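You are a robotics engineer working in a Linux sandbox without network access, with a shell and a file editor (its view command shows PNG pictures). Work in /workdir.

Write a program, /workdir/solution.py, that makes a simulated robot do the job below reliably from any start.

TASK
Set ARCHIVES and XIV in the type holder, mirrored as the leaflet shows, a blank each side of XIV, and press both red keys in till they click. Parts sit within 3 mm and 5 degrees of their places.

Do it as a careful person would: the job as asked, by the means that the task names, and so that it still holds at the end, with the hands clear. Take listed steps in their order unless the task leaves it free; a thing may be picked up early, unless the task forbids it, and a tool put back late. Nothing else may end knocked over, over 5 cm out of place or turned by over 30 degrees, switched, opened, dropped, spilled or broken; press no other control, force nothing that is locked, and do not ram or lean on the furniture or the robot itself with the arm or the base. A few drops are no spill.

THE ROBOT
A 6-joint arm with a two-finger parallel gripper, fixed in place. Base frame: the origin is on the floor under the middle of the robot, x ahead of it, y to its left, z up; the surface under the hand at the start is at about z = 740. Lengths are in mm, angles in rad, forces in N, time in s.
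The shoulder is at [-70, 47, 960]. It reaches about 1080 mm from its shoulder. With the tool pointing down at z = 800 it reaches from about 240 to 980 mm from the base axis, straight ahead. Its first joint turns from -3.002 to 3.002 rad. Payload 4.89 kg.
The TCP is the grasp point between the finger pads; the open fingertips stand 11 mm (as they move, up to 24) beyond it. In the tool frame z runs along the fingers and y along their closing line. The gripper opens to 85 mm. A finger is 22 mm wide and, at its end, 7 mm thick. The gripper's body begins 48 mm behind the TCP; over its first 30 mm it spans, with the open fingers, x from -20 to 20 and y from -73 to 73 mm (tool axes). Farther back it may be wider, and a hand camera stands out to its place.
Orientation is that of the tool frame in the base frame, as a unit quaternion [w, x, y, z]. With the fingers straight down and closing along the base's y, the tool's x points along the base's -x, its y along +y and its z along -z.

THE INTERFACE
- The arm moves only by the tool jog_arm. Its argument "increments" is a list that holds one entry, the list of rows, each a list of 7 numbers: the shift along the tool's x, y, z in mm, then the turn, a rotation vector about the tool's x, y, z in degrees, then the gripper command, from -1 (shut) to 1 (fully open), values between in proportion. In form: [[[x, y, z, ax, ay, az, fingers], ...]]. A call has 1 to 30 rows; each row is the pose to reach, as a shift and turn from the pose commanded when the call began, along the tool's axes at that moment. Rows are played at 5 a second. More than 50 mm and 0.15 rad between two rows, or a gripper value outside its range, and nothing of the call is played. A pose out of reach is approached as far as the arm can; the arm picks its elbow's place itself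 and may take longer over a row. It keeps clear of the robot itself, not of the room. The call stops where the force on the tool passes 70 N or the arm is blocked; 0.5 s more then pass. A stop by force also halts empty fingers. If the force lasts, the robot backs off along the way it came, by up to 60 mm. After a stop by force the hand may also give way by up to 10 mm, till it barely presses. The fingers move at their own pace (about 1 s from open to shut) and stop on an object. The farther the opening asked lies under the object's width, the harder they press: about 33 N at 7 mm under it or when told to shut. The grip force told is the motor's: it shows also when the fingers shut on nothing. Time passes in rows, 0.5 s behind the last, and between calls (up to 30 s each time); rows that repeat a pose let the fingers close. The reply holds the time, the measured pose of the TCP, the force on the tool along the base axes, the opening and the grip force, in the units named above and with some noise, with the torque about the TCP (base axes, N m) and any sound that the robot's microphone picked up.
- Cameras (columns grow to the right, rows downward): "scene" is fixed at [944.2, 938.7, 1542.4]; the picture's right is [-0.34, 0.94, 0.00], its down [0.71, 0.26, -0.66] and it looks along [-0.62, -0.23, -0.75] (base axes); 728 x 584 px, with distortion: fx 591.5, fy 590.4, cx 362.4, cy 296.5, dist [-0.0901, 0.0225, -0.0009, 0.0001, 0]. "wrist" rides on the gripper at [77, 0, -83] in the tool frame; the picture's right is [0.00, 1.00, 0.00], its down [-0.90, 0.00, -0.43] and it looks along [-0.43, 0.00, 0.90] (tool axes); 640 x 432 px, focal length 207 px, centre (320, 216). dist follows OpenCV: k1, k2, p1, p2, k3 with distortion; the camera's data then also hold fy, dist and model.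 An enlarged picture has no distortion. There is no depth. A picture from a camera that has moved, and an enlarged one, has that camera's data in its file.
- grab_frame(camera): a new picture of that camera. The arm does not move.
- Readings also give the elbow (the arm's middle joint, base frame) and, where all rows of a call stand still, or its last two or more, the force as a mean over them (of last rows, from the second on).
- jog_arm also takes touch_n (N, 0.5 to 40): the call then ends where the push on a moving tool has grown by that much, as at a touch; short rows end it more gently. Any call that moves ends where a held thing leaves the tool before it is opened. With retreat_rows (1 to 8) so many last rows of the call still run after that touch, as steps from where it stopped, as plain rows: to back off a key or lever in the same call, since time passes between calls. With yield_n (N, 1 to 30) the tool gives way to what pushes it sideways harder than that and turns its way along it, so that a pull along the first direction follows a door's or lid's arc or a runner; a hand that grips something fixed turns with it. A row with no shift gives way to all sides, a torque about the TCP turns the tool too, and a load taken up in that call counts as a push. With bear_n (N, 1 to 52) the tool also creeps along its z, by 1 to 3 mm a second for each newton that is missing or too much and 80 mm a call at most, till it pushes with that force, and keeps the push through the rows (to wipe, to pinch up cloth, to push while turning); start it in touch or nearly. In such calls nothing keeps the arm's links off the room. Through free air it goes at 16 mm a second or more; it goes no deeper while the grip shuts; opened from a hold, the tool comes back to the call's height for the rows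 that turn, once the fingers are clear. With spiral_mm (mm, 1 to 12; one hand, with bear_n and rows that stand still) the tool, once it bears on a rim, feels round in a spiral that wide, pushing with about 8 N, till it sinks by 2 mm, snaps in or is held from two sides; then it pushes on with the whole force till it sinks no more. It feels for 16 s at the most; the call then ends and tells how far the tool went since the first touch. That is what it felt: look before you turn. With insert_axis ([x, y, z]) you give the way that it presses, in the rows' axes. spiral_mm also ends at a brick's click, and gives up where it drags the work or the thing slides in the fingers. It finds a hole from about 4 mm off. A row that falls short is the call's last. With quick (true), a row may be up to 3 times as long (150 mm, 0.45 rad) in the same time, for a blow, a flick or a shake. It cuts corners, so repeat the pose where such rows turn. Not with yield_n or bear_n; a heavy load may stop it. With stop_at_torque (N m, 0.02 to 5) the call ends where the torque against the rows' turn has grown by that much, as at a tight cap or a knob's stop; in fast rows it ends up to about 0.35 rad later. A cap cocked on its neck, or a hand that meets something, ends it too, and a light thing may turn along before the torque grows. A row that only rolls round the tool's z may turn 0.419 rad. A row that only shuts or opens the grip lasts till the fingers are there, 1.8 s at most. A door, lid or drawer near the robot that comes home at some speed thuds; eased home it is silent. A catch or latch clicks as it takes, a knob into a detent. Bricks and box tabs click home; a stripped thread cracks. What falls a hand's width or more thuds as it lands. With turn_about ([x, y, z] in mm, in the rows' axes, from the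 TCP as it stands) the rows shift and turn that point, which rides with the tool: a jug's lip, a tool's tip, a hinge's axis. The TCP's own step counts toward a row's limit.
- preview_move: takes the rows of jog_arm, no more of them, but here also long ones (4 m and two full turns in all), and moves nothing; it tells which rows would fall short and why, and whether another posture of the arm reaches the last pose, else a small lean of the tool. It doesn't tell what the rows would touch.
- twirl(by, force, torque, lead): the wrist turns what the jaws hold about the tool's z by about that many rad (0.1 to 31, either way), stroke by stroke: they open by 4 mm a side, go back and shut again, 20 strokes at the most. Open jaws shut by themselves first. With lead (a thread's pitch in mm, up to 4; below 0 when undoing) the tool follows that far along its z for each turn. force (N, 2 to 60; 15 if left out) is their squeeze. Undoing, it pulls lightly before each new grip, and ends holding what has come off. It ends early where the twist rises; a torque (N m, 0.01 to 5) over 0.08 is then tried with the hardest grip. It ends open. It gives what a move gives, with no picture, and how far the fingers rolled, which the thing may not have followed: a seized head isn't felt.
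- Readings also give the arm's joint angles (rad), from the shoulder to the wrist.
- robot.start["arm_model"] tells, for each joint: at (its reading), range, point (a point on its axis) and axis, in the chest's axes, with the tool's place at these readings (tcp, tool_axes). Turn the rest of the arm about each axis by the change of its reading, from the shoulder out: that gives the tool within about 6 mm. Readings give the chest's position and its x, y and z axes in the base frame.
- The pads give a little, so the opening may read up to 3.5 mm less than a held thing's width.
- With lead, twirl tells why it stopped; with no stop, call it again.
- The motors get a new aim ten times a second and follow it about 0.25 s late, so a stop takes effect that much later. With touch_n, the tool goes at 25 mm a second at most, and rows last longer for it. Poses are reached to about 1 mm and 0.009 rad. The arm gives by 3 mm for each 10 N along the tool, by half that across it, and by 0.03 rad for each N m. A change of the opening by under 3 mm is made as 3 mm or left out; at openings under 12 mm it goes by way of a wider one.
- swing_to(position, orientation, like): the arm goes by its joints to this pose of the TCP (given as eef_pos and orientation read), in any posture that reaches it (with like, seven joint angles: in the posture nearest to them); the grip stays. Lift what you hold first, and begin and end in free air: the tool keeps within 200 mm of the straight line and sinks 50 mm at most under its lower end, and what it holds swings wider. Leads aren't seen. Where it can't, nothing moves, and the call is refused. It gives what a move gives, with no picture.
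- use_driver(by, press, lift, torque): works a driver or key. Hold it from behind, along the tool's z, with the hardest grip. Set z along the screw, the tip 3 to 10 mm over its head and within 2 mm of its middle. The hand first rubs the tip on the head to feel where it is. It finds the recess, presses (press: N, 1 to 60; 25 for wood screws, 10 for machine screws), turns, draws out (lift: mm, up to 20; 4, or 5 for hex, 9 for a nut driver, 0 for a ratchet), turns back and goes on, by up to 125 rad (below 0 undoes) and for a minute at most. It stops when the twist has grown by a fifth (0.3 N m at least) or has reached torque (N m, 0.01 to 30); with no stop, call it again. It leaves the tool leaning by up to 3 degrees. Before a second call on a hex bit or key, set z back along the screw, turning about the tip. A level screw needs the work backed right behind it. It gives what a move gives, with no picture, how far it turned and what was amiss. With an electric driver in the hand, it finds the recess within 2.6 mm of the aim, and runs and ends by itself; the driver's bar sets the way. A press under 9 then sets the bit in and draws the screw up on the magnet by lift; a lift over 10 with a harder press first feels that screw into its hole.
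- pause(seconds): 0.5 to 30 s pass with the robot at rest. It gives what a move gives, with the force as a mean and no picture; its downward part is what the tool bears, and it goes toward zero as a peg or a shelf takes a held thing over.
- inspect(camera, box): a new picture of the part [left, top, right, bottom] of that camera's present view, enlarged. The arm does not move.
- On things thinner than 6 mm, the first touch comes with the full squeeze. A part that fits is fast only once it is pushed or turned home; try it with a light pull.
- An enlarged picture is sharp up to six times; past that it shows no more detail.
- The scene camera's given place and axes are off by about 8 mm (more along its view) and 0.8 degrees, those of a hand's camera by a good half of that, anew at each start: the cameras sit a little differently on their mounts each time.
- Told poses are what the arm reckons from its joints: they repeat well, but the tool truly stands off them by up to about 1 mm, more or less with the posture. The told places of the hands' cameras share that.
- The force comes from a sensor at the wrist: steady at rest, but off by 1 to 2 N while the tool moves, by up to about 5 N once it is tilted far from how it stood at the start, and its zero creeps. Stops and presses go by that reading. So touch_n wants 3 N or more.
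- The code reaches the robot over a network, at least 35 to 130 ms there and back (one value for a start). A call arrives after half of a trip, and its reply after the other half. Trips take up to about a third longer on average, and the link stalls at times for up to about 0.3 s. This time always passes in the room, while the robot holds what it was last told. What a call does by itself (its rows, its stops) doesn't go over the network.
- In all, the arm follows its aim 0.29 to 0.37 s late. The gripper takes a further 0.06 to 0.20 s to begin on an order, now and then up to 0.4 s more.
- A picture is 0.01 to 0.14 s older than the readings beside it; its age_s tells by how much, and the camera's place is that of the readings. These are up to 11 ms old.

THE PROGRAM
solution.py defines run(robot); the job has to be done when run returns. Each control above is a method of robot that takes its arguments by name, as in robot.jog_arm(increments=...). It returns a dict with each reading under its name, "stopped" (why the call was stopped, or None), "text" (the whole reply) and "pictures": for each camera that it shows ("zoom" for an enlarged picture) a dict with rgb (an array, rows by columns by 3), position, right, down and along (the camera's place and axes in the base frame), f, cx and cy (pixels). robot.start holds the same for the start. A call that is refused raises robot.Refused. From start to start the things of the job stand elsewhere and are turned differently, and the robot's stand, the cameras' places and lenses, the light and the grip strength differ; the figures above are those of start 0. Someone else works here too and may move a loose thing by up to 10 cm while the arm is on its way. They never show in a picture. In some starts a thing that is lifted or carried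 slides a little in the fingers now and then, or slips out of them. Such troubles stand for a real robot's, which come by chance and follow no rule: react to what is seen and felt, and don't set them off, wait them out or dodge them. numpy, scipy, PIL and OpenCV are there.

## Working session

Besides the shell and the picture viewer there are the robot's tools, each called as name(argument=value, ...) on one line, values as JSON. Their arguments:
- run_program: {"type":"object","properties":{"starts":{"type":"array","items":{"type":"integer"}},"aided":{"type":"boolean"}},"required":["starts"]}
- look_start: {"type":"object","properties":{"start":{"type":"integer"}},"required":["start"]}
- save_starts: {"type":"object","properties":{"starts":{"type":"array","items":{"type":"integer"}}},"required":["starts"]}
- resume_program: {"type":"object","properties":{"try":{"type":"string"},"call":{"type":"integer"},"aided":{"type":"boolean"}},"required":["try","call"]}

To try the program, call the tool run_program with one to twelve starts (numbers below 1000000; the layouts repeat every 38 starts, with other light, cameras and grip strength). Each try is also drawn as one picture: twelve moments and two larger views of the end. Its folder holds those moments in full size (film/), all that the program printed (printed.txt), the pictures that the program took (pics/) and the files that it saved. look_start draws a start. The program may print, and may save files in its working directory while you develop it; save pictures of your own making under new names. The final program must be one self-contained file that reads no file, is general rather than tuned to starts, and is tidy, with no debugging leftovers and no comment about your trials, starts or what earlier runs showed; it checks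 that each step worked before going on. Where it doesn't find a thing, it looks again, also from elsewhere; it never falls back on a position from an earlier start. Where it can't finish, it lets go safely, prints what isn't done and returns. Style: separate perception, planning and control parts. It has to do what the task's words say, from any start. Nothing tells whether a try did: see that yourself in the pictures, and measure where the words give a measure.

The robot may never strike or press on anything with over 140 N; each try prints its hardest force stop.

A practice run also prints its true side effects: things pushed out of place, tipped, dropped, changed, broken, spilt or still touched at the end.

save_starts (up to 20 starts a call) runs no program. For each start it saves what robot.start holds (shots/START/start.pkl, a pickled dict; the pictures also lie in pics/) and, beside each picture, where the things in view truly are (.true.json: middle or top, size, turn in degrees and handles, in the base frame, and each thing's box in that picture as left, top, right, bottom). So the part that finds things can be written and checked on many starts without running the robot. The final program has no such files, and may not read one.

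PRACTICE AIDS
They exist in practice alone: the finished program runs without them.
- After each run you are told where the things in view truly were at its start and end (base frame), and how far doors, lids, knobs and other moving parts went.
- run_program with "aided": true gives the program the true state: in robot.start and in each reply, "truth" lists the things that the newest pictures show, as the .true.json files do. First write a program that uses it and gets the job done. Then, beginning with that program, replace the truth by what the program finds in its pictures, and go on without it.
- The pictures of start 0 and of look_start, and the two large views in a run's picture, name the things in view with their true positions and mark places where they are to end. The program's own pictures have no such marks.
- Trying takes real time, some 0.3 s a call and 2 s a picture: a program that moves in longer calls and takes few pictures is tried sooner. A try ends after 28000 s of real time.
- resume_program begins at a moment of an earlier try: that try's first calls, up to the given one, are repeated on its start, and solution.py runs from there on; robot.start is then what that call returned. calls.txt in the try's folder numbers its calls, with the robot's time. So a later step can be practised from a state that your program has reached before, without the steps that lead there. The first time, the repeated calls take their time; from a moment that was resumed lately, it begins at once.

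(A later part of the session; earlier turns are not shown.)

```bash
cd /workdir; python3 - <<'EOF'
import json,glob,pickle,os
for s in sorted(int(x) for x in os.listdir('shots')):
    if not os.path.exists(f'shots/{s}/start.pkl'): continue
    d=pickle.load(open(f'shots/{s}/start.pkl','rb'))
    T=json.load(open(f'shots/{s}/pics/000_scene.true.json'))['things']
    p=d['pictures']['scene']
    h=[t for t in T if 'holder' in t['name']][0]
    print(s,'eef',d['eef_pos'],'cam',p['position'],p['f'],p['rgb'].shape,d['pictures']['wrist']['f'],'n',len(T),'holder',h['centre'],h['yaw'],h['size'])
    print('    ',' '.join('%s(%d,%d,%d|%d%s)'%(t['name'].split()[1][:2],*t['centre'],t['yaw'],(' T%d'%t['tilt'] if t['tilt'] else '')) for t in T if 'holder' not in t['name']))
EOF
```

```text
0 eef [102.0, 508.0, 1029.6] cam [ 944.2  938.7 1542.4] 591.5 (584, 728, 3) 206.8 n 16 holder [392.0, 766.0, 749.0] 103.0 [208.0, 107.0, 18.0]
     a(720,575,757|180) r(672,688,757|-104) c(655,575,757|180) h(720,630,757|180) i(623,675,757|16) v(162,575,757|180) e(571,570,757|-2) s(679,641,757|-62) sp(185,685,755|180) x(54,575,757|180) i(590,630,757|180) v(108,575,757|180) sp(57,689,755|-26) lo(195,638,753|60 T90) lo(67,637,753|-57 T90)
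1 eef [-131.2, 426.4, 1074.1] cam [ 756.3 1051.  1697.3] 574.6 (584, 728, 3) 206.8 n 16 holder [343.0, 775.0, 749.0] -67.0 [208.0, 107.0, 18.0]
     a(647,580,757|-19) r(546,631,757|-65) c(605,575,757|180) h(670,630,757|180) i(618,694,757|39) v(64,633,757|56) e(634,624,757|-1) s(591,622,757|-138) sp(135,685,755|180) x(4,575,757|180) i(521,568,757|-125) v(58,575,757|180) sp(4,671,755|114) lo(130,626,753|119 T90) lo(62,674,753|117 T90)
2 eef [226.7, 593.8, 1060.9] cam [1464.6  120.3 1385.4] 621.3 (584, 728, 3) 206.8 n 16 holder [825.0, 405.0, 749.0] -126.0 [208.0, 107.0, 18.0]
     a(880,74,757|135) r(892,195,757|20) c(842,179,757|121) h(919,113,757|135) i(893,144,757|-132) v(505,463,757|154) e(801,159,757|121) s(851,271,757|34) sp(580,527,755|135) x(454,585,757|-87) i(759,221,752|-45) v(447,504,757|135) sp(514,551,755|33) lo(530,499,759|135) lo(590,483,753|-29 T90)
3 eef [339.6, 411.1, 1040.3] cam [-276.5 1191.3 1389.5] 674.5 (584, 728, 3) 206.8 n 16 holder [289.0, 762.0, 749.0] 73.0 [208.0, 107.0, 18.0]
     a(620,675,757|180) r(570,784,757|-11) c(555,675,757|180) h(645,737,757|-63) i(574,714,757|16) v(128,733,757|0) e(533,732,757|-172) s(468,764,757|-112) sp(85,785,755|180) x(-46,675,757|180) i(516,680,757|116) v(-22,779,757|152) sp(26,793,755|90) lo(126,772,753|-103 T90) lo(-15,714,753|12 T90)
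4 eef [408.7, 344.5, 990.1] cam [-324.9 1330.  1689. ] 719.2 (584, 728, 3) 206.8 n 16 holder [343.0, 801.0, 749.0] 4.0 [208.0, 107.0, 18.0]
     a(680,689,757|-168) r(594,784,757|-168) c(617,676,757|-168) h(643,744,757|-75) i(724,790,752|-2) v(10,736,757|4) e(528,653,757|162) s(511,754,757|119) sp(135,785,755|180) x(4,675,757|180) i(542,716,757|-168) v(105,683,757|165) sp(35,785,755|180) lo(137,731,753|161 T90) lo(173,734,753|-21 T90)
5 eef [-56.1, 435.5, 1075.1] cam [ 963.  1194.7 1506.9] 641.4 (584, 728, 3) 206.8 n 16 holder [408.0, 766.0, 749.0] -133.0 [208.0, 107.0, 18.0]
     a(693,573,757|9) r(655,685,757|180) c(655,575,757|180) h(748,596,757|-62) i(701,624,757|-77) v(146,580,757|-100) e(746,646,757|-175) s(590,685,757|180) sp(185,685,755|180) x(39,613,757|93) i(590,630,757|180) v(207,643,757|108) sp(85,685,755|180) lo(143,639,753|20 T90) lo(88,644,753|22 T90)
6 eef [-125.1, 543.3, 1038.1] cam [-222.6 1237.5 1557.4] 719.2 (584, 728, 3) 206.8 n 16 holder [306.0, 783.0, 749.0] 104.0 [208.0, 107.0, 18.0]
     a(625,617,757|-141) r(605,735,757|180) c(623,662,757|-72) h(698,684,757|165) i(572,677,757|44) v(106,624,757|-180) e(526,612,757|172) s(540,735,757|180) sp(129,734,755|-180) x(-2,623,757|-180) i(525,685,757|-84) v(-1,673,757|-19) sp(29,733,755|-180) lo(103,694,753|54 T90) lo(44,623,753|-157 T90)
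7 eef [267.6, 547.5, 986.4] cam [1035.  1016.7 1373.8] 657.1 (584, 728, 3) 206.8 n 16 holder [419.0, 687.0, 749.0] -82.0 [208.0, 107.0, 18.0]
     a(720,575,757|180) r(655,685,757|180) c(655,575,757|180) h(720,630,757|180) i(655,630,757|180) v(40,573,757|162) e(612,588,757|-46) s(590,685,757|180) sp(223,686,755|-99) x(66,613,757|91) i(572,568,757|27) v(108,575,757|180) sp(85,685,755|180) lo(106,616,753|65 T90) lo(152,675,753|-53 T90)
8 eef [-56.7, 486.4, 1044.6] cam [-262.9 1321.5 1356.2] 719.2 (584, 728, 3) 206.8 n 16 holder [294.0, 786.0, 749.0] -17.0 [208.0, 107.0, 18.0]
     a(620,675,757|180) r(509,794,757|-97) c(555,675,757|180) h(594,733,757|97) i(527,746,757|-137) v(62,675,757|180) e(490,675,757|180) s(459,768,757|-11) sp(119,786,755|-76) x(-39,716,757|91) i(490,730,757|180) v(8,675,757|180) sp(-15,785,755|180) lo(44,751,753|-119 T90) lo(0,730,759|180)
9 eef [541.5, 143.3, 1010.9] cam [ 614.3  976.8 1537.2] 656.6 (584, 728, 3) 206.8 n 16 holder [784.0, 402.0, 749.0] 65.0 [208.0, 107.0, 18.0]
     a(845,39,757|135) r(877,163,757|135) c(799,85,757|135) h(878,98,757|158) i(838,124,757|135) v(450,433,757|135) e(778,133,757|-124) s(773,190,757|117) sp(520,514,755|40) x(374,510,757|135) i(814,155,757|-168) v(425,469,757|-29) sp(474,566,755|135) lo(538,441,753|34 T90) lo(423,527,753|-25 T90)
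10 eef [377.0, 243.7, 1034.3] cam [1089.4  863.8 1324.8] 559.6 (584, 728, 3) 206.8 n 16 holder [411.0, 759.0, 749.0] -14.0 [208.0, 107.0, 18.0]
     a(720,625,757|-180) r(603,737,757|84) c(610,688,757|24) h(582,618,757|-11) i(646,695,757|-5) v(166,624,757|179) e(560,692,757|174) s(625,618,757|-135) sp(225,703,755|60) x(79,627,757|-82) i(704,676,757|27) v(137,673,757|-56) sp(91,735,755|179) lo(153,726,753|-67 T90) lo(51,667,753|100 T90)
12 eef [132.5, 463.2, 1081.5] cam [1280.4  259.2 1684.7] 538.5 (584, 728, 3) 206.8 n 16 holder [761.0, 341.0, 749.0] -23.0 [208.0, 107.0, 18.0]
     a(880,4,757|135) r(853,107,757|170) c(834,49,757|135) h(919,42,757|135) i(901,72,757|136) v(564,379,757|-39) e(788,95,757|135) s(866,173,757|135) sp(580,460,755|135) x(401,485,757|-152) i(934,121,757|-158) v(448,436,757|135) sp(509,530,755|135) lo(500,457,753|22 T90) lo(457,512,753|46 T90)
13 eef [-48.7, 522.2, 987.1] cam [ 905.2  999.  1507.2] 628.1 (584, 728, 3) 206.8 n 16 holder [371.0, 749.0, 749.0] -72.0 [208.0, 107.0, 18.0]
     a(670,575,757|180) r(605,685,757|180) c(588,579,757|177) h(670,630,757|180) i(586,648,757|100) v(112,627,757|61) e(627,584,757|79) s(511,680,757|6) sp(161,689,755|-35) x(59,625,757|10) i(503,627,757|175) v(62,683,757|-65) sp(5,649,755|-81) lo(172,620,753|9 T90) lo(90,564,753|-148 T90)
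14 eef [73.7, 474.4, 1003.5] cam [-314.8 1062.7 1391.8] 633.7 (584, 728, 3) 206.8 n 16 holder [326.0, 773.0, 749.0] 128.0 [208.0, 107.0, 18.0]
     a(668,570,757|178) r(606,682,757|178) c(603,572,757|178) h(669,625,757|178) i(598,639,757|89) v(102,577,757|107) e(538,574,757|178) s(561,673,757|71) sp(162,656,755|-93) x(4,575,757|180) i(523,616,757|-149) v(0,628,757|-112) sp(35,685,755|180) lo(88,648,753|-150 T90) lo(50,630,759|180)
15 eef [351.4, 277.9, 1089.5] cam [-453.2 1298.6 1557.4] 719.2 (584, 728, 3) 206.8 n 16 holder [335.0, 723.0, 749.0] 107.0 [208.0, 107.0, 18.0]
     a(670,625,757|-180) r(576,716,757|14) c(506,688,757|175) h(670,680,757|-180) i(708,621,757|176) v(112,625,757|-180) e(567,621,757|126) s(633,693,757|-6) sp(135,735,755|-180) x(4,625,757|-180) i(481,617,752|170) v(134,671,757|129) sp(64,738,755|174) lo(84,692,753|-119 T90) lo(13,688,753|139 T90)
16 eef [555.6, 325.3, 994.5] cam [ 567.2  996.6 1429.7] 641.1 (584, 728, 3) 206.8 n 16 holder [741.0, 314.0, 749.0] -21.0 [208.0, 107.0, 18.0]
     a(861,18,757|-49) r(890,129,757|121) c(966,40,757|135) h(899,42,757|-137) i(903,-11,757|-32) v(464,427,757|145) e(878,85,757|-127) s(866,173,757|135) sp(580,460,755|135) x(409,474,757|135) i(824,118,757|108) v(503,448,757|33) sp(509,530,755|135) lo(561,421,753|71 T90) lo(459,511,753|138 T90)
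17 eef [169.2, 457.4, 1038.1] cam [-160.  1173.7 1474.2] 672.1 (584, 728, 3) 206.8 n 16 holder [346.0, 809.0, 749.0] -50.0 [208.0, 107.0, 18.0]
     a(670,625,757|180) r(605,735,757|180) c(605,625,757|180) h(641,675,757|-160) i(582,666,757|-93) v(112,625,757|180) e(540,625,757|180) s(702,667,757|-90) sp(135,735,755|180) x(4,625,757|180) i(524,724,757|163) v(58,625,757|180) sp(67,737,755|2) lo(133,679,753|4 T90) lo(32,689,753|-53 T90)
18 eef [-197.0, 587.8, 1023.1] cam [ 747.1 1209.6 1532.5] 684.3 (584, 728, 3) 206.8 n 16 holder [297.0, 774.0, 749.0] -106.0 [208.0, 107.0, 18.0]
     a(646,578,757|-110) r(539,676,757|49) c(555,575,757|180) h(620,630,757|180) i(414,659,746|-7 T90) v(34,562,757|137) e(601,588,757|0) s(490,685,757|180) sp(97,695,755|-148) x(-43,645,757|-18) i(479,590,757|-22) v(7,610,757|-141) sp(22,692,755|132) lo(70,630,759|180) lo(119,614,753|-79 T90)
20 eef [204.1, 471.5, 1072.5] cam [1459.3  252.7 1508.1] 568.9 (584, 728, 3) 206.8 n 16 holder [740.0, 354.0, 749.0] -99.0 [208.0, 107.0, 18.0]
     a(918,41,757|139) r(862,205,757|-144) c(889,83,757|123) h(954,83,757|139) i(932,123,757|20) v(490,548,757|-26) e(820,127,757|139) s(889,158,757|57) sp(615,495,755|135) x(608,441,757|-33) i(993,78,757|-44) v(520,438,757|76) sp(544,566,755|135) lo(475,462,753|51 T90) lo(558,476,753|-109 T90)
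21 eef [376.7, 214.8, 1084.6] cam [1453.5  127.6 1375.1] 590.9 (584, 728, 3) 206.8 n 16 holder [748.0, 325.0, 749.0] 63.0 [208.0, 107.0, 18.0]
     a(876,73,757|103) r(945,74,757|147) c(870,14,757|135) h(916,4,757|-68) i(979,-6,757|-144) v(544,379,757|44) e(824,60,757|135) s(902,138,757|135) sp(640,405,755|-99) x(445,439,757|135) i(846,123,757|59) v(483,401,757|135) sp(499,474,755|79) lo(562,416,753|-162 T90) lo(471,562,748|-48 T90)
22 eef [215.3, 407.8, 997.7] cam [1885.2  260.9 1609.4] 719.2 (584, 728, 3) 206.8 n 16 holder [840.0, 453.0, 749.0] -100.0 [208.0, 107.0, 18.0]
     a(972,65,757|60) r(953,192,757|164) c(905,120,757|135) h(990,113,757|135) i(872,227,757|-30) v(556,469,757|135) e(859,166,757|135) s(909,257,757|-172) sp(651,530,755|135) x(535,565,757|-44) i(944,141,757|-59) v(473,554,757|92) sp(540,624,755|45) lo(643,462,753|152 T90) lo(591,590,753|104 T90)
23 eef [434.3, 234.6, 1017.4] cam [1385.8  -10.9 1392.3] 660.4 (584, 728, 3) 206.8 n 16 holder [705.0, 351.0, 749.0] -133.0 [208.0, 107.0, 18.0]
     a(829,-13,757|46) r(878,78,757|-146) c(787,26,757|80) h(903,-2,757|-4) i(761,113,757|-17) v(450,390,757|-42) e(753,60,757|135) s(827,158,757|-78) sp(544,424,755|135) x(374,439,757|135) i(827,100,757|-99) v(529,380,757|-159) sp(474,495,755|135) lo(491,443,753|150 T90) lo(421,479,753|-55 T90)
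24 eef [385.0, 278.5, 997.2] cam [ 502.  1093.9 1357.6] 663.7 (584, 728, 3) 206.8 n 16 holder [733.0, 374.0, 749.0] -113.0 [208.0, 107.0, 18.0]
     a(741,151,757|-46) r(841,127,757|135) c(764,49,757|135) h(847,64,757|59) i(803,88,757|135) v(384,419,757|-97) e(740,85,757|-11) s(809,27,757|-114) sp(473,395,755|-52) x(329,480,757|135) i(788,115,757|-59) v(398,469,757|-59) sp(418,558,755|105) lo(457,495,753|149 T90) lo(375,502,753|-83 T90)
```

```bash
cd /workdir; cat > dev/mont.py <<'EOF'
import sys,cv2,numpy as np
def montage(ims,cols,w=None):
    if w: ims=[cv2.resize(i,(w,int(i.shape[0]*w/i.shape[1])),interpolation=cv2.INTER_AREA) for i in ims]
    h=max(i.shape[0] for i in ims); ww=max(i.shape[1] for i in ims)
    rows=(len(ims)+cols-1)//cols
    o=np.zeros((rows*h,cols*ww,3),np.uint8)
    for k,i in enumerate(ims):
        if i.ndim==2: i=cv2.cvtColor(i,cv2.COLOR_GRAY2BGR)
        o[k//cols*h:k//cols*h+i.shape[0],k%cols*ww:k%cols*ww+i.shape[1]]=i
    return o
if __name__=='__main__':
    cv2.imwrite(sys.argv[1],montage([cv2.imread(f) for f in sys.argv[4:]],int(sys.argv[2]),int(sys.argv[3])))
EOF
python3 dev/mont.py dev/m.png 3 600 shots/{2,4,8,9,15,18,21,22,24}/pics/000_scene.png
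```

```text
(no output)
```

View /workdir/dev/m.png

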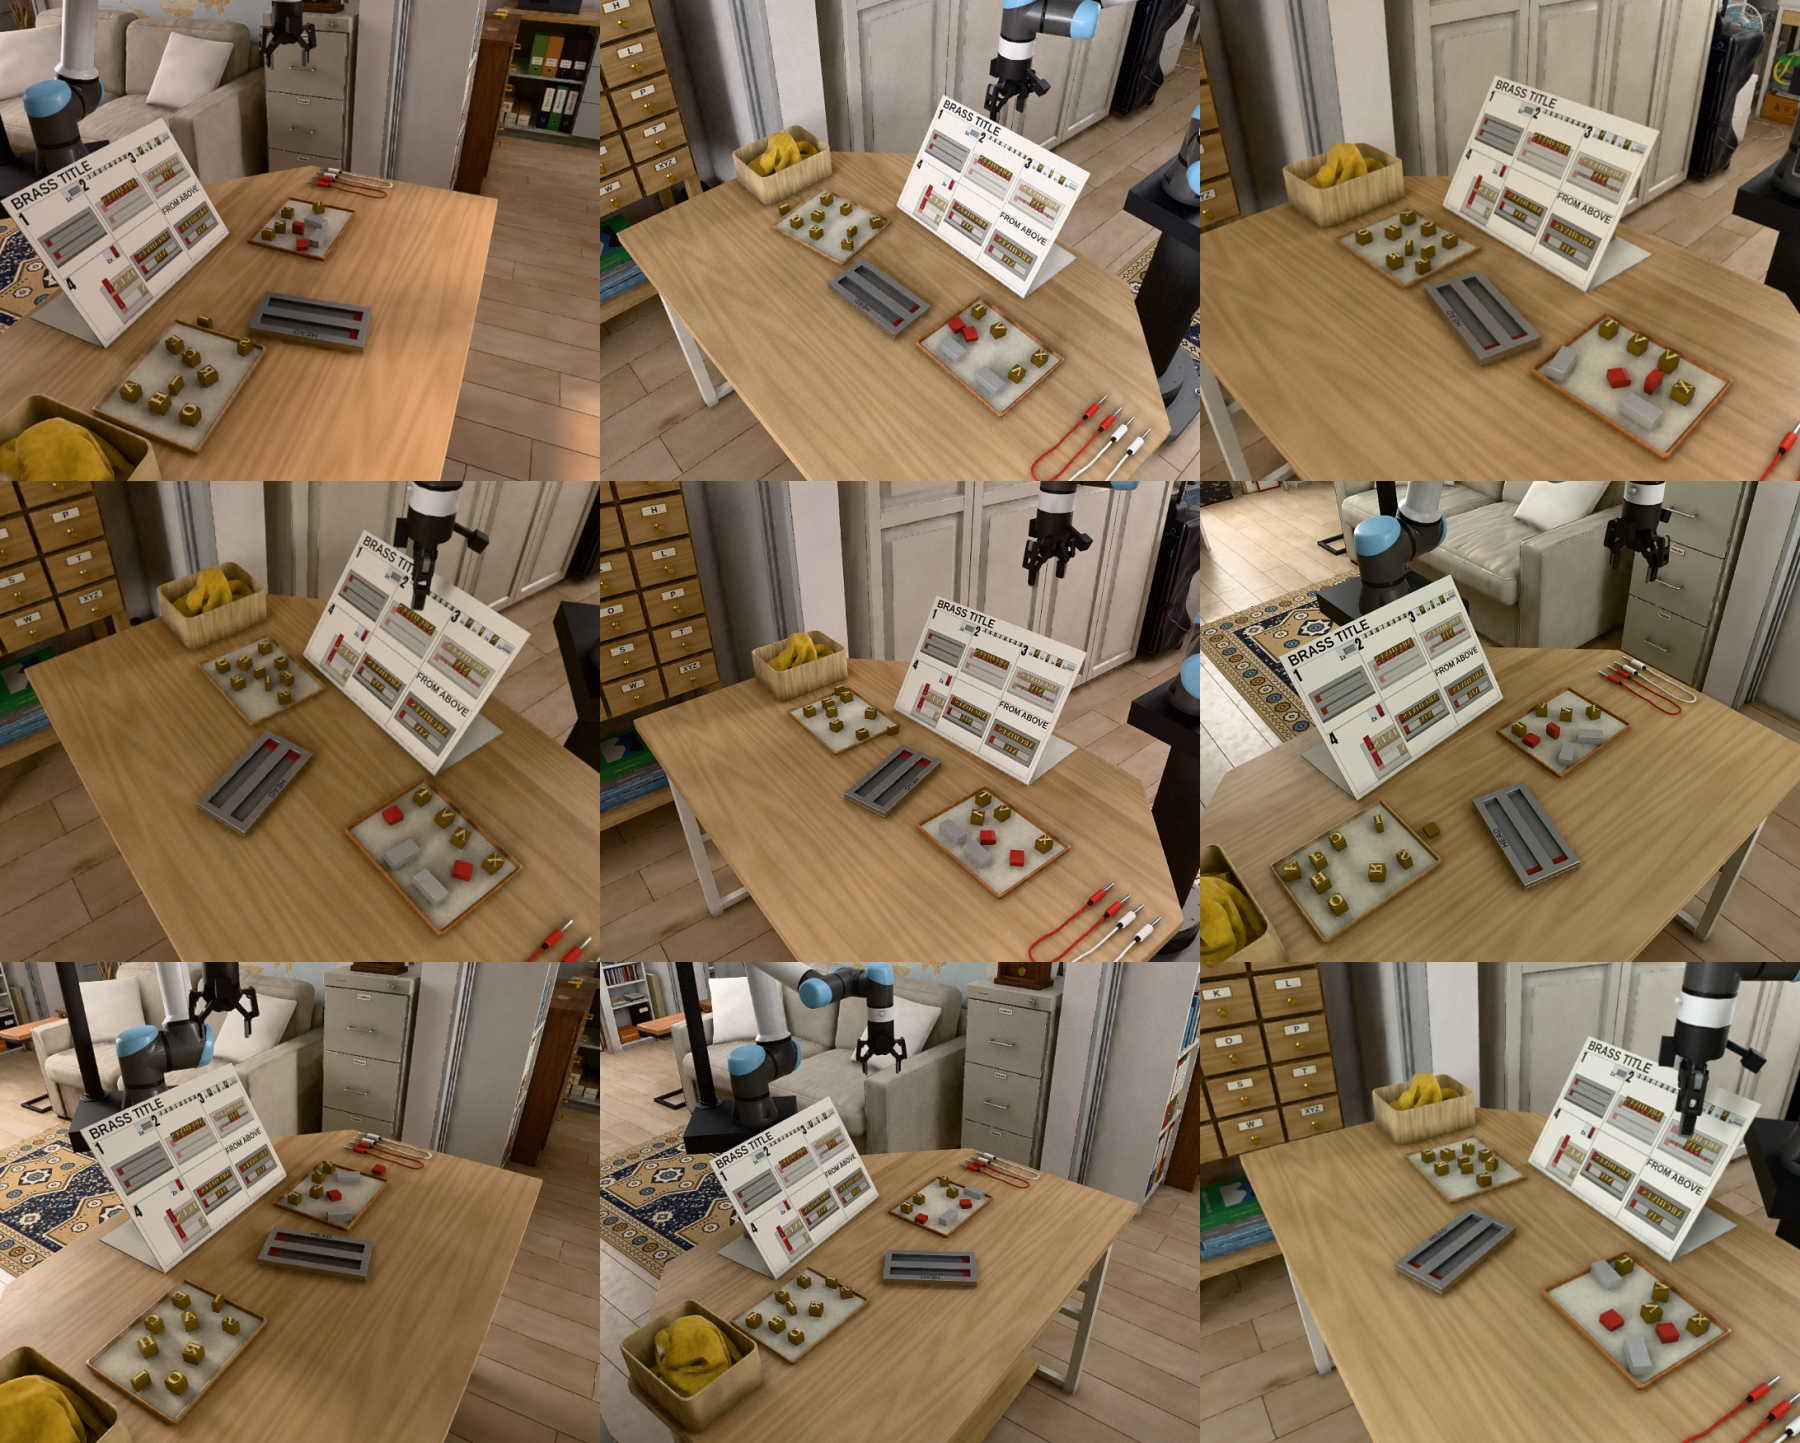

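```bash
cd /workdir; python3 - <<'EOF'
import json,glob,pickle,os,numpy as np
for s in sorted(int(x) for x in os.listdir('shots')):
    if not os.path.exists(f'shots/{s}/start.pkl'): continue
    d=pickle.load(open(f'shots/{s}/start.pkl','rb'))
    T=json.load(open(f'shots/{s}/pics/000_scene.true.json'))['things']
    h=[t for t in T if 'holder' in t['name']][0]
    b=np.array(d['arm_model']['point'][0])+d['chest position']
    a=np.radians(h['yaw']);u=np.array([np.cos(a),np.sin(a)]);v=np.array([-u[1],u[0]])
    r=max(np.linalg.norm(np.array(h['centre'][:2])+i*82*u+j*24*v-b[:2]) for i in(-1,1) for j in(-1,1))
    rp=max(np.linalg.norm(np.array(t['centre'][:2])-b[:2]) for t in T if t is not h)
    w=d['pictures']['wrist']
    print(s,b.round(),'holder reach %.0f parts %.0f'%(r,rp),d['joint angles'],d['orientation'],d['finger_gap'])
EOF
```

```text
0 [ 60.   0. 960.] holder reach 915 parts 921 [1.222, 0.038, 0.0, 1.826, 1.866, 1.569, 1.222] [0.0, 0.0, 1.0, 0.001] 85.3
1 [ 60.   0. 960.] holder reach 902 parts 890 [1.7, -0.089, 0.0, 1.831, 1.74, 1.569, 1.702] [-0.001, 0.0, 1.0, -0.001] 85.2
2 [ 60.   0. 960.] holder reach 950 parts 866 [1.079, 0.276, 0.0, 1.466, 1.742, 1.571, 1.079] [0.0, 0.0, 1.0, 0.0] 85.2
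3 [ 60.   0. 960.] holder reach 878 parts 941 [0.702, 0.002, 0.0, 1.834, 1.836, 1.571, 0.702] [0.0, 0.0, 1.0, 0.0] 85.3
4 [ 60.  -0. 960.] holder reach 907 parts 1032 [0.503, 0.026, 0.0, 1.944, 1.969, 1.571, 0.503] [-0.001, 0.0, 1.0, -0.001] 85.1
5 [ 60.  -0. 960.] holder reach 927 parts 942 [1.531, -0.133, 0.0, 1.869, 1.737, 1.571, 1.531] [0.0, 0.0, 1.0, 0.0] 85.0
6 [ 60.  -0. 960.] holder reach 904 parts 935 [1.663, 0.185, 0.0, 1.637, 1.824, 1.569, 1.663] [-0.001, 0.0, 1.0, 0.001] 85.2
7 [ 60.   0. 960.] holder reach 856 parts 912 [0.977, 0.25, 0.0, 1.696, 1.946, 1.571, 0.977] [0.0, 0.0, 1.0, 0.001] 85.2
8 [ 60.   0. 960.] holder reach 849 parts 912 [1.536, 0.005, 0.0, 1.82, 1.826, 1.573, 1.534] [0.001, -0.001, 1.0, 0.001] 85.2
9 [ 60.  -0. 960.] holder reach 909 parts 833 [0.017, 0.035, 0.0, 1.878, 1.911, 1.569, 0.017] [-0.001, 0.0, 1.0, 0.001] 85.2
10 [ 60.   0. 960.] holder reach 878 parts 934 [0.312, -0.246, 0.0, 2.063, 1.817, 1.571, 0.314] [0.0, 0.001, 1.0, 0.0] 85.1
12 [ 60.   0. 960.] holder reach 853 parts 882 [1.127, -0.089, 0.0, 1.812, 1.723, 1.574, 1.129] [0.002, 0.001, 1.0, -0.001] 85.1
13 [ 60.   0. 960.] holder reach 890 parts 877 [1.524, 0.131, 0.0, 1.84, 1.97, 1.571, 1.522] [0.0, 0.0, 1.0, 0.0] 85.1
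14 [ 60.   0. 960.] holder reach 884 parts 874 [1.255, -0.026, 0.0, 1.96, 1.934, 1.571, 1.255] [0.0, 0.0, 1.0, 0.0] 85.2
15 [ 60.  -0. 960.] holder reach 854 parts 914 [0.422, -0.262, 0.0, 1.932, 1.67, 1.571, 0.422] [0.0, 0.0, 1.0, 0.0] 85.1
16 [ 60.   0. 960.] holder reach 825 parts 907 [0.353, 0.258, 0.0, 1.662, 1.922, 1.571, 0.353] [0.001, -0.001, 1.0, 0.0] 85.3
17 [ 60.   0. 960.] holder reach 922 parts 926 [1.047, -0.065, 0.0, 1.904, 1.84, 1.571, 1.049] [0.0, 0.0, 1.0, 0.0] 85.0
18 [ 60.   0. 960.] holder reach 892 parts 843 [1.773, 0.353, 0.0, 1.459, 1.812, 1.571, 1.773] [0.0, 0.0, 1.0, 0.0] 85.2
20 [ 60.  -0. 960.] holder reach 836 parts 936 [1.0, -0.026, 0.0, 1.777, 1.751, 1.571, 1.002] [0.0, 0.001, 1.0, 0.0] 85.3
21 [ 60.  -0. 960.] holder reach 841 parts 919 [0.237, -0.316, 0.0, 1.983, 1.669, 1.571, 0.239] [0.001, 0.0, 1.0, 0.0] 85.3
22 [ 60.  -0. 960.] holder reach 974 parts 937 [0.895, -0.119, 0.0, 2.059, 1.943, 1.571, 0.895] [0.0, 0.0, 1.0, 0.0] 85.2
23 [ 60.  -0. 960.] holder reach 820 parts 843 [0.253, -0.122, 0.0, 2.009, 1.888, 1.571, 0.251] [0.0, 0.0, 1.0, 0.0] 85.3
24 [ 60.   0. 960.] holder reach 850 parts 791 [0.389, -0.14, 0.0, 2.079, 1.939, 1.571, 0.389] [0.0, -0.001, 1.0, 0.0] 85.1
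```

```bash
cd /workdir; cat > dev/base.py <<'EOF'
import numpy as np, pickle, time
from scipy.spatial.transform import Rotation as Rot
def quatR(q): return Rot.from_quat([q[1],q[2],q[3],q[0]]).as_matrix()
def down(yaw,lean=0.0):
    x=np.array([np.cos(yaw),np.sin(yaw),0]);z=np.array([0,0,-1.0]);R=np.c_[x,np.cross(z,x),z]
    return R@Rot.from_rotvec([0,lean,0]).as_matrix()
class Arm:
    def __init__(s,robot):
        s.r=robot; s.last=robot.start; s.p=np.array(robot.start['eef_pos']); s.R=quatR(robot.start['orientation']); s.g=1.0; s.log=[]
    def go(s,p,R=None,gap=None,step=40,hold=0,**kw):
        R=s.R if R is None else R; p=np.array(p,float)
        if gap is not None: s.g=gap/42.5-1
        while True:
            d=s.R.T@(p-s.p); w=Rot.from_matrix(s.R.T@R).as_rotvec()
            n=max(1,int(np.ceil(max(np.linalg.norm(d)/step,np.linalg.norm(w)/0.14))))
            m=min(n,30-hold)
            rows=[[*(d*k/n),*np.degrees(w*k/n),s.g] for k in range(1,m+1)]
            rows+= [rows[-1]]*hold
            s.last=r=s.r.jog_arm(increments=[[[float(x) for x in row] for row in rows]],**kw)
            s.p=s.p+s.R@d*m/n; s.R=s.R@Rot.from_rotvec(w*m/n).as_matrix()
            if r['stopped']:
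                s.p=np.array(r['eef_pos']); s.R=quatR(r['orientation']); return r
            if m==n: return r
    def err(s):
        r=s.last
        return (np.array(r['eef_pos'])-s.p).round(2), np.degrees(Rot.from_matrix(quatR(r['orientation'])@s.R.T).as_rotvec()).round(2)
    def zoom(s,box,tag='',camera='wrist'):
        r=s.r.inspect(camera=camera,box=[int(round(b)) for b in box]); p=r['pictures']['zoom']
        s.log.append(dict(tag=tag,pic=p,p=s.p.copy(),R=s.R.copy(),read={k:v for k,v in s.last.items() if k!='pictures'})); return p
    def frame(s,tag='',camera='wrist'):
        r=s.r.grab_frame(camera=camera); p=r['pictures'][camera]
        s.log.append(dict(tag=tag,pic=p,p=s.p.copy(),R=s.R.copy(),read={k:v for k,v in s.last.items() if k!='pictures'})); return p
    def look(s,P,half,tag=''):
        c=s.p+s.R@[77,0,-83]; q=s.R.T@(np.array(P)-c)
        x=q[1]; y=q@[-.903,0,-.43]; z=q@[-.43,0,.903]
        u,v=320+207*x/z,216+207*y/z; h=max(half*207/z,36)
        return s.zoom([max(0,u-h*1.48),max(0,v-h),min(640,u+h*1.48),min(432,v+h)],tag)
    def save(s): pickle.dump(s.log,open('log.pkl','wb'))
EOF
cat > solution.py <<'EOF'
import sys; sys.path.insert(0,'/workdir/dev')
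from base import *
def run(robot):
    a=Arm(robot); t0=time.time()
    H=np.array([392,766,758.])
    a.go([250,700,1000],down(np.pi)); print(a.last['text'],a.last.keys(),list(a.last.get('pictures',{})),time.time()-t0)
    for yaw in (np.pi,np.pi*0.6,np.pi*0.25+0.2,np.pi*1.4):
        R=down(yaw)
        a.go(H+[0,0,130]-R@[50,0,0],R); print(a.err(),a.last['joint angles'],a.last['time_s'],time.time()-t0)
        a.look(H,100,'holder'); print(time.time()-t0)
    a.go([330,740,880],down(np.pi))
    for d in ([.2,0,0],[.2,0,0],[0,.3,0],[0,.3,0],[0,0,.3],[0,0,.3],[-1,-1,-1],[0,0,0]):
        a.go(a.p+d); print(d,a.err())
    r=robot.pause(seconds=1); a.last=r; print(a.err(),r['text'])
    a.frame('open')
    for gap in (40,25,0):
        a.go(a.p,gap=gap); print(a.last['finger_gap'],a.last['time_s']); a.zoom([213,160,427,304],'fingers')
    a.go(a.p,gap=85)
    R=down(np.pi)
    for n,P in dict(X=(54,575),V=(108,575),V2=(162,575),T=(216,575),K=(195,638),K2=(67,637),B=(185,685),E=(571,570),I=(590,630),I2=(623,675),C=(655,575),S=(679,641),R=(672,688),A=(720,575),H=(720,630),O=(720,685)).items():
        if n=='E': a.go([300,700,900]);a.go([600,680,900])
        if n=='X': a.go([150,680,900])
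        if n in('V2','T'): R=down(np.pi*1.5)
        if n=='K': R=down(np.pi*1.5)
        if n=='E': R=down(np.pi*1.5)
        if n in ('R','A','H','O','S'): R=down(0.3+2*np.pi*0.8)
        P=np.array([*P,768.])
        p=P+[0,0,60]-R@[77,0,0]
        if np.linalg.norm(p[:2]-[60,0])>900:
            R=down(0.7); 
            a.go(a.p,down(np.pi));a.go(a.p,down(2.0))
            p=P+[0,0,60]-R@[77,0,0]
        a.go(p,R); print(n,a.err(),a.last['stopped'],a.last['joint angles']); a.look(P,10,n)
    a.save(); print(time.time()-t0)
EOF
```

```text
(no output)
```

run_program(starts=[0])

```text
start 0: the program crashed; ended at 42 s after 40 calls; force stops 0; side effects: ty leaflet is still touched; picture: runs/005_start0/film.png
truly, at the start (base frame, mm): type holder middle [392.0, 766.0, 749.0], turned 103.0 degrees; letter a type middle [720.0, 575.0, 757.0], turned 180.0 degrees; letter r type middle [672.0, 688.0, 757.0], turned -104.0 degrees; letter c type middle [655.0, 575.0, 757.0], turned 180.0 degrees; letter h type middle [720.0, 630.0, 757.0], turned 180.0 degrees; letter i type middle [623.0, 675.0, 757.0], turned 16.0 degrees; letter v type middle [162.0, 575.0, 757.0], turned 180.0 degrees; letter e type middle [571.0, 570.0, 757.0], turned -2.0 degrees; letter s type middle [679.0, 641.0, 757.0], turned -62.0 degrees; blank spacer middle [185.0, 685.0, 755.0], turned 180.0 degrees; letter x type middle [54.0, 575.0, 757.0], turned 180.0 degrees; letter i type middle [590.0, 630.0, 757.0], turned 180.0 degrees; letter v type middle [108.0, 575.0, 757.0], turned 180.0 degrees; blank spacer middle [57.0, 689.0, 755.0], turned -26.0 degrees; red locking key middle [195.0, 638.0, 753.0], turned 60.0 degrees; red locking key middle [67.0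, 637.0, 753.0], turned -57.0 degrees
truly, at the end (base frame, mm): type holder middle [392.0, 766.0, 749.0], turned 103.0 degrees; letter a type middle [720.0, 575.0, 757.0], turned 180.0 degrees; letter r type middle [672.0, 688.0, 757.0], turned -104.0 degrees; letter c type middle [655.0, 575.0, 757.0], turned 180.0 degrees; letter h type middle [720.0, 630.0, 757.0], turned 180.0 degrees; letter i type middle [623.0, 675.0, 757.0], turned 16.0 degrees; letter e type middle [571.0, 570.0, 757.0], turned -2.0 degrees; letter s type middle [679.0, 641.0, 757.0], turned -62.0 degrees; letter i type middle [590.0, 630.0, 757.0], turned 180.0 degrees; blank spacer middle [57.0, 689.0, 755.0], turned -26.0 degrees; oak type tray middle [655.0, 630.0, 745.0], turned 180.0 degrees; letter o type middle [720.0, 685.0, 757.0], turned 180.0 degrees; letter t type middle [216.0, 575.0, 757.0], turned 180.0 degrees; type leaflet middle [430.0, 390.0, 873.0], turned -177.0 degrees; small yellow t-shirt middle [903.0, 601.0, 783.0], its own corners (two of the hem, then the upper outer ends) [[915.0, 664.0, 747.0], [928.0, 585.0, 747.0], [835.0, 578.0, 766.0], [960.0, 657.0, 746.0]], the middle of its top edge [849.0, 510.0, 746.0], 15% lying open; small linen hamper middle [902.0, 605.0, 785.0], turned 180.0 degrees
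2. , -16.1,   7.7]), array([   0.  ,    0.28, -118.41]))
[0, 0, 0] (array([ 42. , -16.1,   7.8]), array([   0.  ,    0.28, -118.41]))
(array([ 42. , -16.2,   7.7]), array([   0.  ,    0.28, -118.41])) time_s: 21.6
eef_pos: [371.4, 723.4, 887.3]
orientation: [-0.002, 0.859, 0.512, 0.0]
force: [0.2, 0.4, 0.4]
mean force: [0.36, 0.41, 0.03]
wrist_torque: [-0.04, 0.03, 0.0]
finger_gap: 85.3
grasp_force: 0.1
joint angles: [0.993, 0.799, 0.0, 1.103, 1.902, 1.567, 3.058]
elbow: [221.0, 259.1, 1255.9]
chest position: [0.1, 0.1, 960.1]
chest axes: [[1.0, 0.0, 0.0], [0.0, 1.0, 0.0], [0.0, 0.0, 1.0]]
40.0 23.6
25.2 25.2
0.0 26.7
X (array([239.6, 213.4,  53.1]), array([  -0.41,    0.82, -116.4 ])) None [1.033, 0.974, 0.0, 0.792, 1.765, 1.557, 3.063]
V (array([161.3, 164.5,  53.3]), array([  -0.41,    1.23, -116.4 ])) None [1.026, 0.817, 0.0, 1.084, 1.902, 1.553, 3.058]
V2 (array([264.1,  74. ,  51.8]), array([  -0.77,    0.97, -116.23])) None [0.934, 0.874, 0.0, 0.981, 1.85, 1.553, 1.391]
T (array([186.1,  25.7,  52.5]), array([  -0.58,    1.16, -116.23])) None [0.92, 0.737, 0.0, 1.232, 1.969, 1.552, 1.377]
K (array([272.5, -46.2,  51. ]), array([  -0.68,    1.06, -116.23])) None [0.846, 0.798, 0.0, 1.124, 1.916, 1.553, 1.304]
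K2 (array([0., 0., 0.]), array([0., 0., 0.])) stopped in row 4: the arm was blocked (upper arm on something outside); the commanded pose is now the measured one [0.885, 1.312, 0.0, 0.12, 1.428, 1.553, 1.34]
Traceback (most recent call last):
  File "solution.py", line 33, in run
    a.go(p,R); print(n,a.err(),a.last['stopped'],a.last['joint angles']); a.look(P,10,n)
                                                                          ~~~~~~^^^^^^^^
  File "/workdir/dev/base.py", line 37, in look
    return s.zoom([max(0,u-h*1.48),max(0,v-h),min(640,u+h*1.48),min(432,v+h)],tag)
           ~~~~~~^^^^^^^^^^^^^^^^^^^^^^^^^^^^^^^^^^^^^^^^^^^^^^^^^^^^^^^^^^^^^^^^^
  File "/workdir/dev/base.py", line 28, in zoom
    r=s.r.inspect(camera=camera,box=[int(round(b)) for b in box]); p=r['pictures']['zoom']
Refused: -622 is not a number from 0 to 640
```

```bash
cd /workdir; head -40 runs/005_start0/printed.txt; ls runs/005_start0/pics | head -20; ls runs/005_start0/film
```

```text
time_s: 2.2
eef_pos: [250.7, 699.9, 999.4]
orientation: [-0.001, 0.0, 1.0, 0.0]
force: [0.1, 0.2, 0.2]
wrist_torque: [-0.02, 0.01, 0.0]
finger_gap: 85.3
grasp_force: 0.0
joint angles: [1.119, 0.569, 0.0, 1.199, 1.766, 1.569, 1.119]
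elbow: [154.2, 209.0, 1318.1]
joints allow a turn about the tool's z of: [1.92, -4.189]
chest position: [0.1, 0.1, 960.1]
chest axes: [[1.0, 0.0, 0.0], [0.0, 1.0, 0.0], [0.0, 0.0, 1.0]] dict_keys(['stopped', 'text', 'time_s', 'eef_pos', 'orientation', 'force', 'wrist_torque', 'finger_gap', 'grasp_force', 'joint angles', 'elbow', "joints allow a turn about the tool's z of", 'chest position', 'chest axes', 'pictures']) [] 1.273179531097412
(array([-0.2, -0.2, -0.6]), array([0.  , 0.23, 0.  ])) [0.951, 1.0, 0.0, 0.724, 1.723, 1.569, 0.951] 4.1 2.3991827964782715
3.086364984512329
(array([-0.25,  0.05, -0.7 ]), array([ 0.19, -0.13, -0.02])) [0.951, 0.826, 0.0, 1.054, 1.885, 1.569, 2.21] 7.0 4.547914743423462
5.655533313751221
(array([ 4.73, -1.03, -0.3 ]), array([0.1 , 0.05, 5.13])) [0.995, 0.796, 0.0, 1.107, 1.904, 1.567, 3.061] 9.3 6.826426267623901
7.532608270645142
(array([-38.35, -90.25,  -0.5 ]), array([  0.2 ,  -0.28, 169.59])) [0.995, 0.796, 0.0, 1.107, 1.904, 1.567, 3.061] 10.5 8.122188806533813
8.654247522354126
[0.2, 0, 0] (array([ 41.2, -17.1,   7.5]), array([   0.  ,    0.28, -118.41]))
[0.2, 0, 0] (array([ 41. , -17.1,   7.5]), array([   0.  ,    0.28, -118.41]))
[0, 0.3, 0] (array([ 41. , -17.4,   7.5]), array([   0.  ,    0.28, -118.41]))
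[0, 0.3, 0] (array([ 41.4, -18.7,   7.7]), array([   0.  ,    0.28, -118.41]))
[0, 0, 0.3] (array([ 41.2, -18.5,   7.2]), array([   0.  ,    0.28, -118.41]))
[0, 0, 0.3] (array([ 40.9, -18.1,   7.9]), array([   0.  ,    0.28, -118.41]))
[-1, -1, -1] (array([ 42. , -16.1,   7.7]), array([   0.  ,    0.28, -118.41]))
[0, 0, 0] (array([ 42. , -16.1,   7.8]), array([   0.  ,    0.28, -118.41]))
(array([ 42. , -16.2,   7.7]), array([   0.  ,    0.28, -118.41])) time_s: 21.6
eef_pos: [371.4, 723.4, 887.3]
orientation: [-0.002, 0.859, 0.512, 0.0]
force: [0.2, 0.4, 0.4]
mean force: [0.36, 0.41, 0.03]
wrist_torque: [-0.04, 0.03, 0.0]
finger_gap: 85.3
grasp_force: 0.1
joint angles: [0.993, 0.799, 0.0, 1.103, 1.902, 1.567, 3.058]
elbow: [221.0, 259.1, 1255.9]
chest position: [0.1, 0.1, 960.1]
chest axes: [[1.0, 0.0, 0.0], [0.0, 1.0, 0.0], [0.0, 0.0, 1.0]]
000_scene.json
000_scene.png
000_wrist.json
000_wrist.png
003_zoom.json
003_zoom.png
006_zoom.json
006_zoom.png
008_zoom.json
008_zoom.png
010_zoom.json
010_zoom.png
023_wrist.json
023_wrist.png
026_zoom.json
026_zoom.png
028_zoom.json
028_zoom.png
030_zoom.json
030_zoom.png
00_0s.png
01_7s.png
02_7s.png
03_13s.png
04_18s.png
05_24s.png
06_24s.png
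07_29s.png
08_36s.png
09_41s.png
10_41s.png
11_42s.png
```

View /workdir/runs/005_start0/film.png

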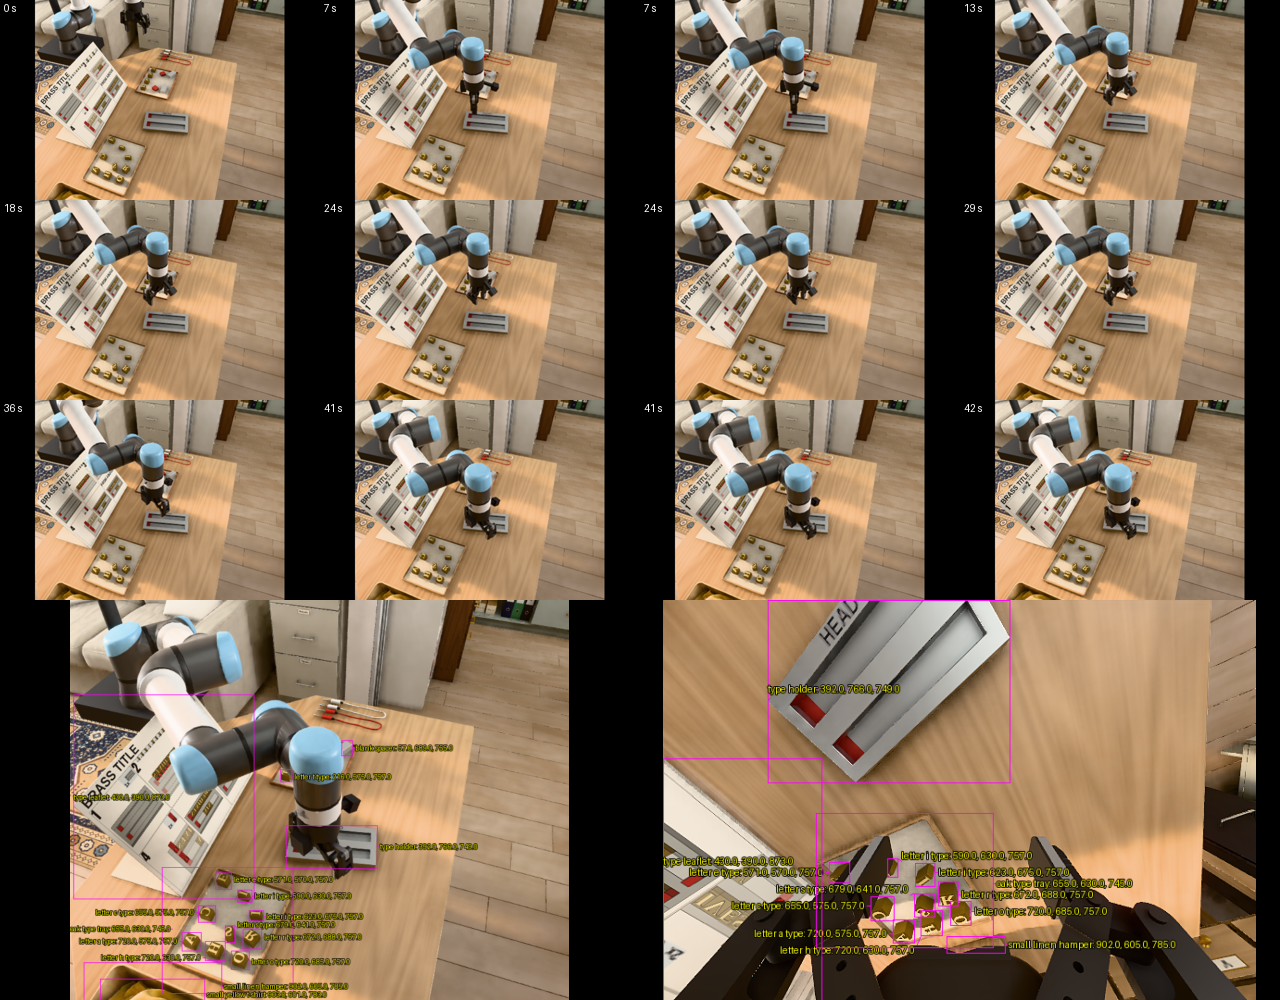

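```bash
cd /workdir; python3 dev/mont.py dev/m.png 2 640 runs/005_start0/pics/{003_zoom,006_zoom,023_wrist,026_zoom,028_zoom,030_zoom}.png
```

```text
(no output)
```

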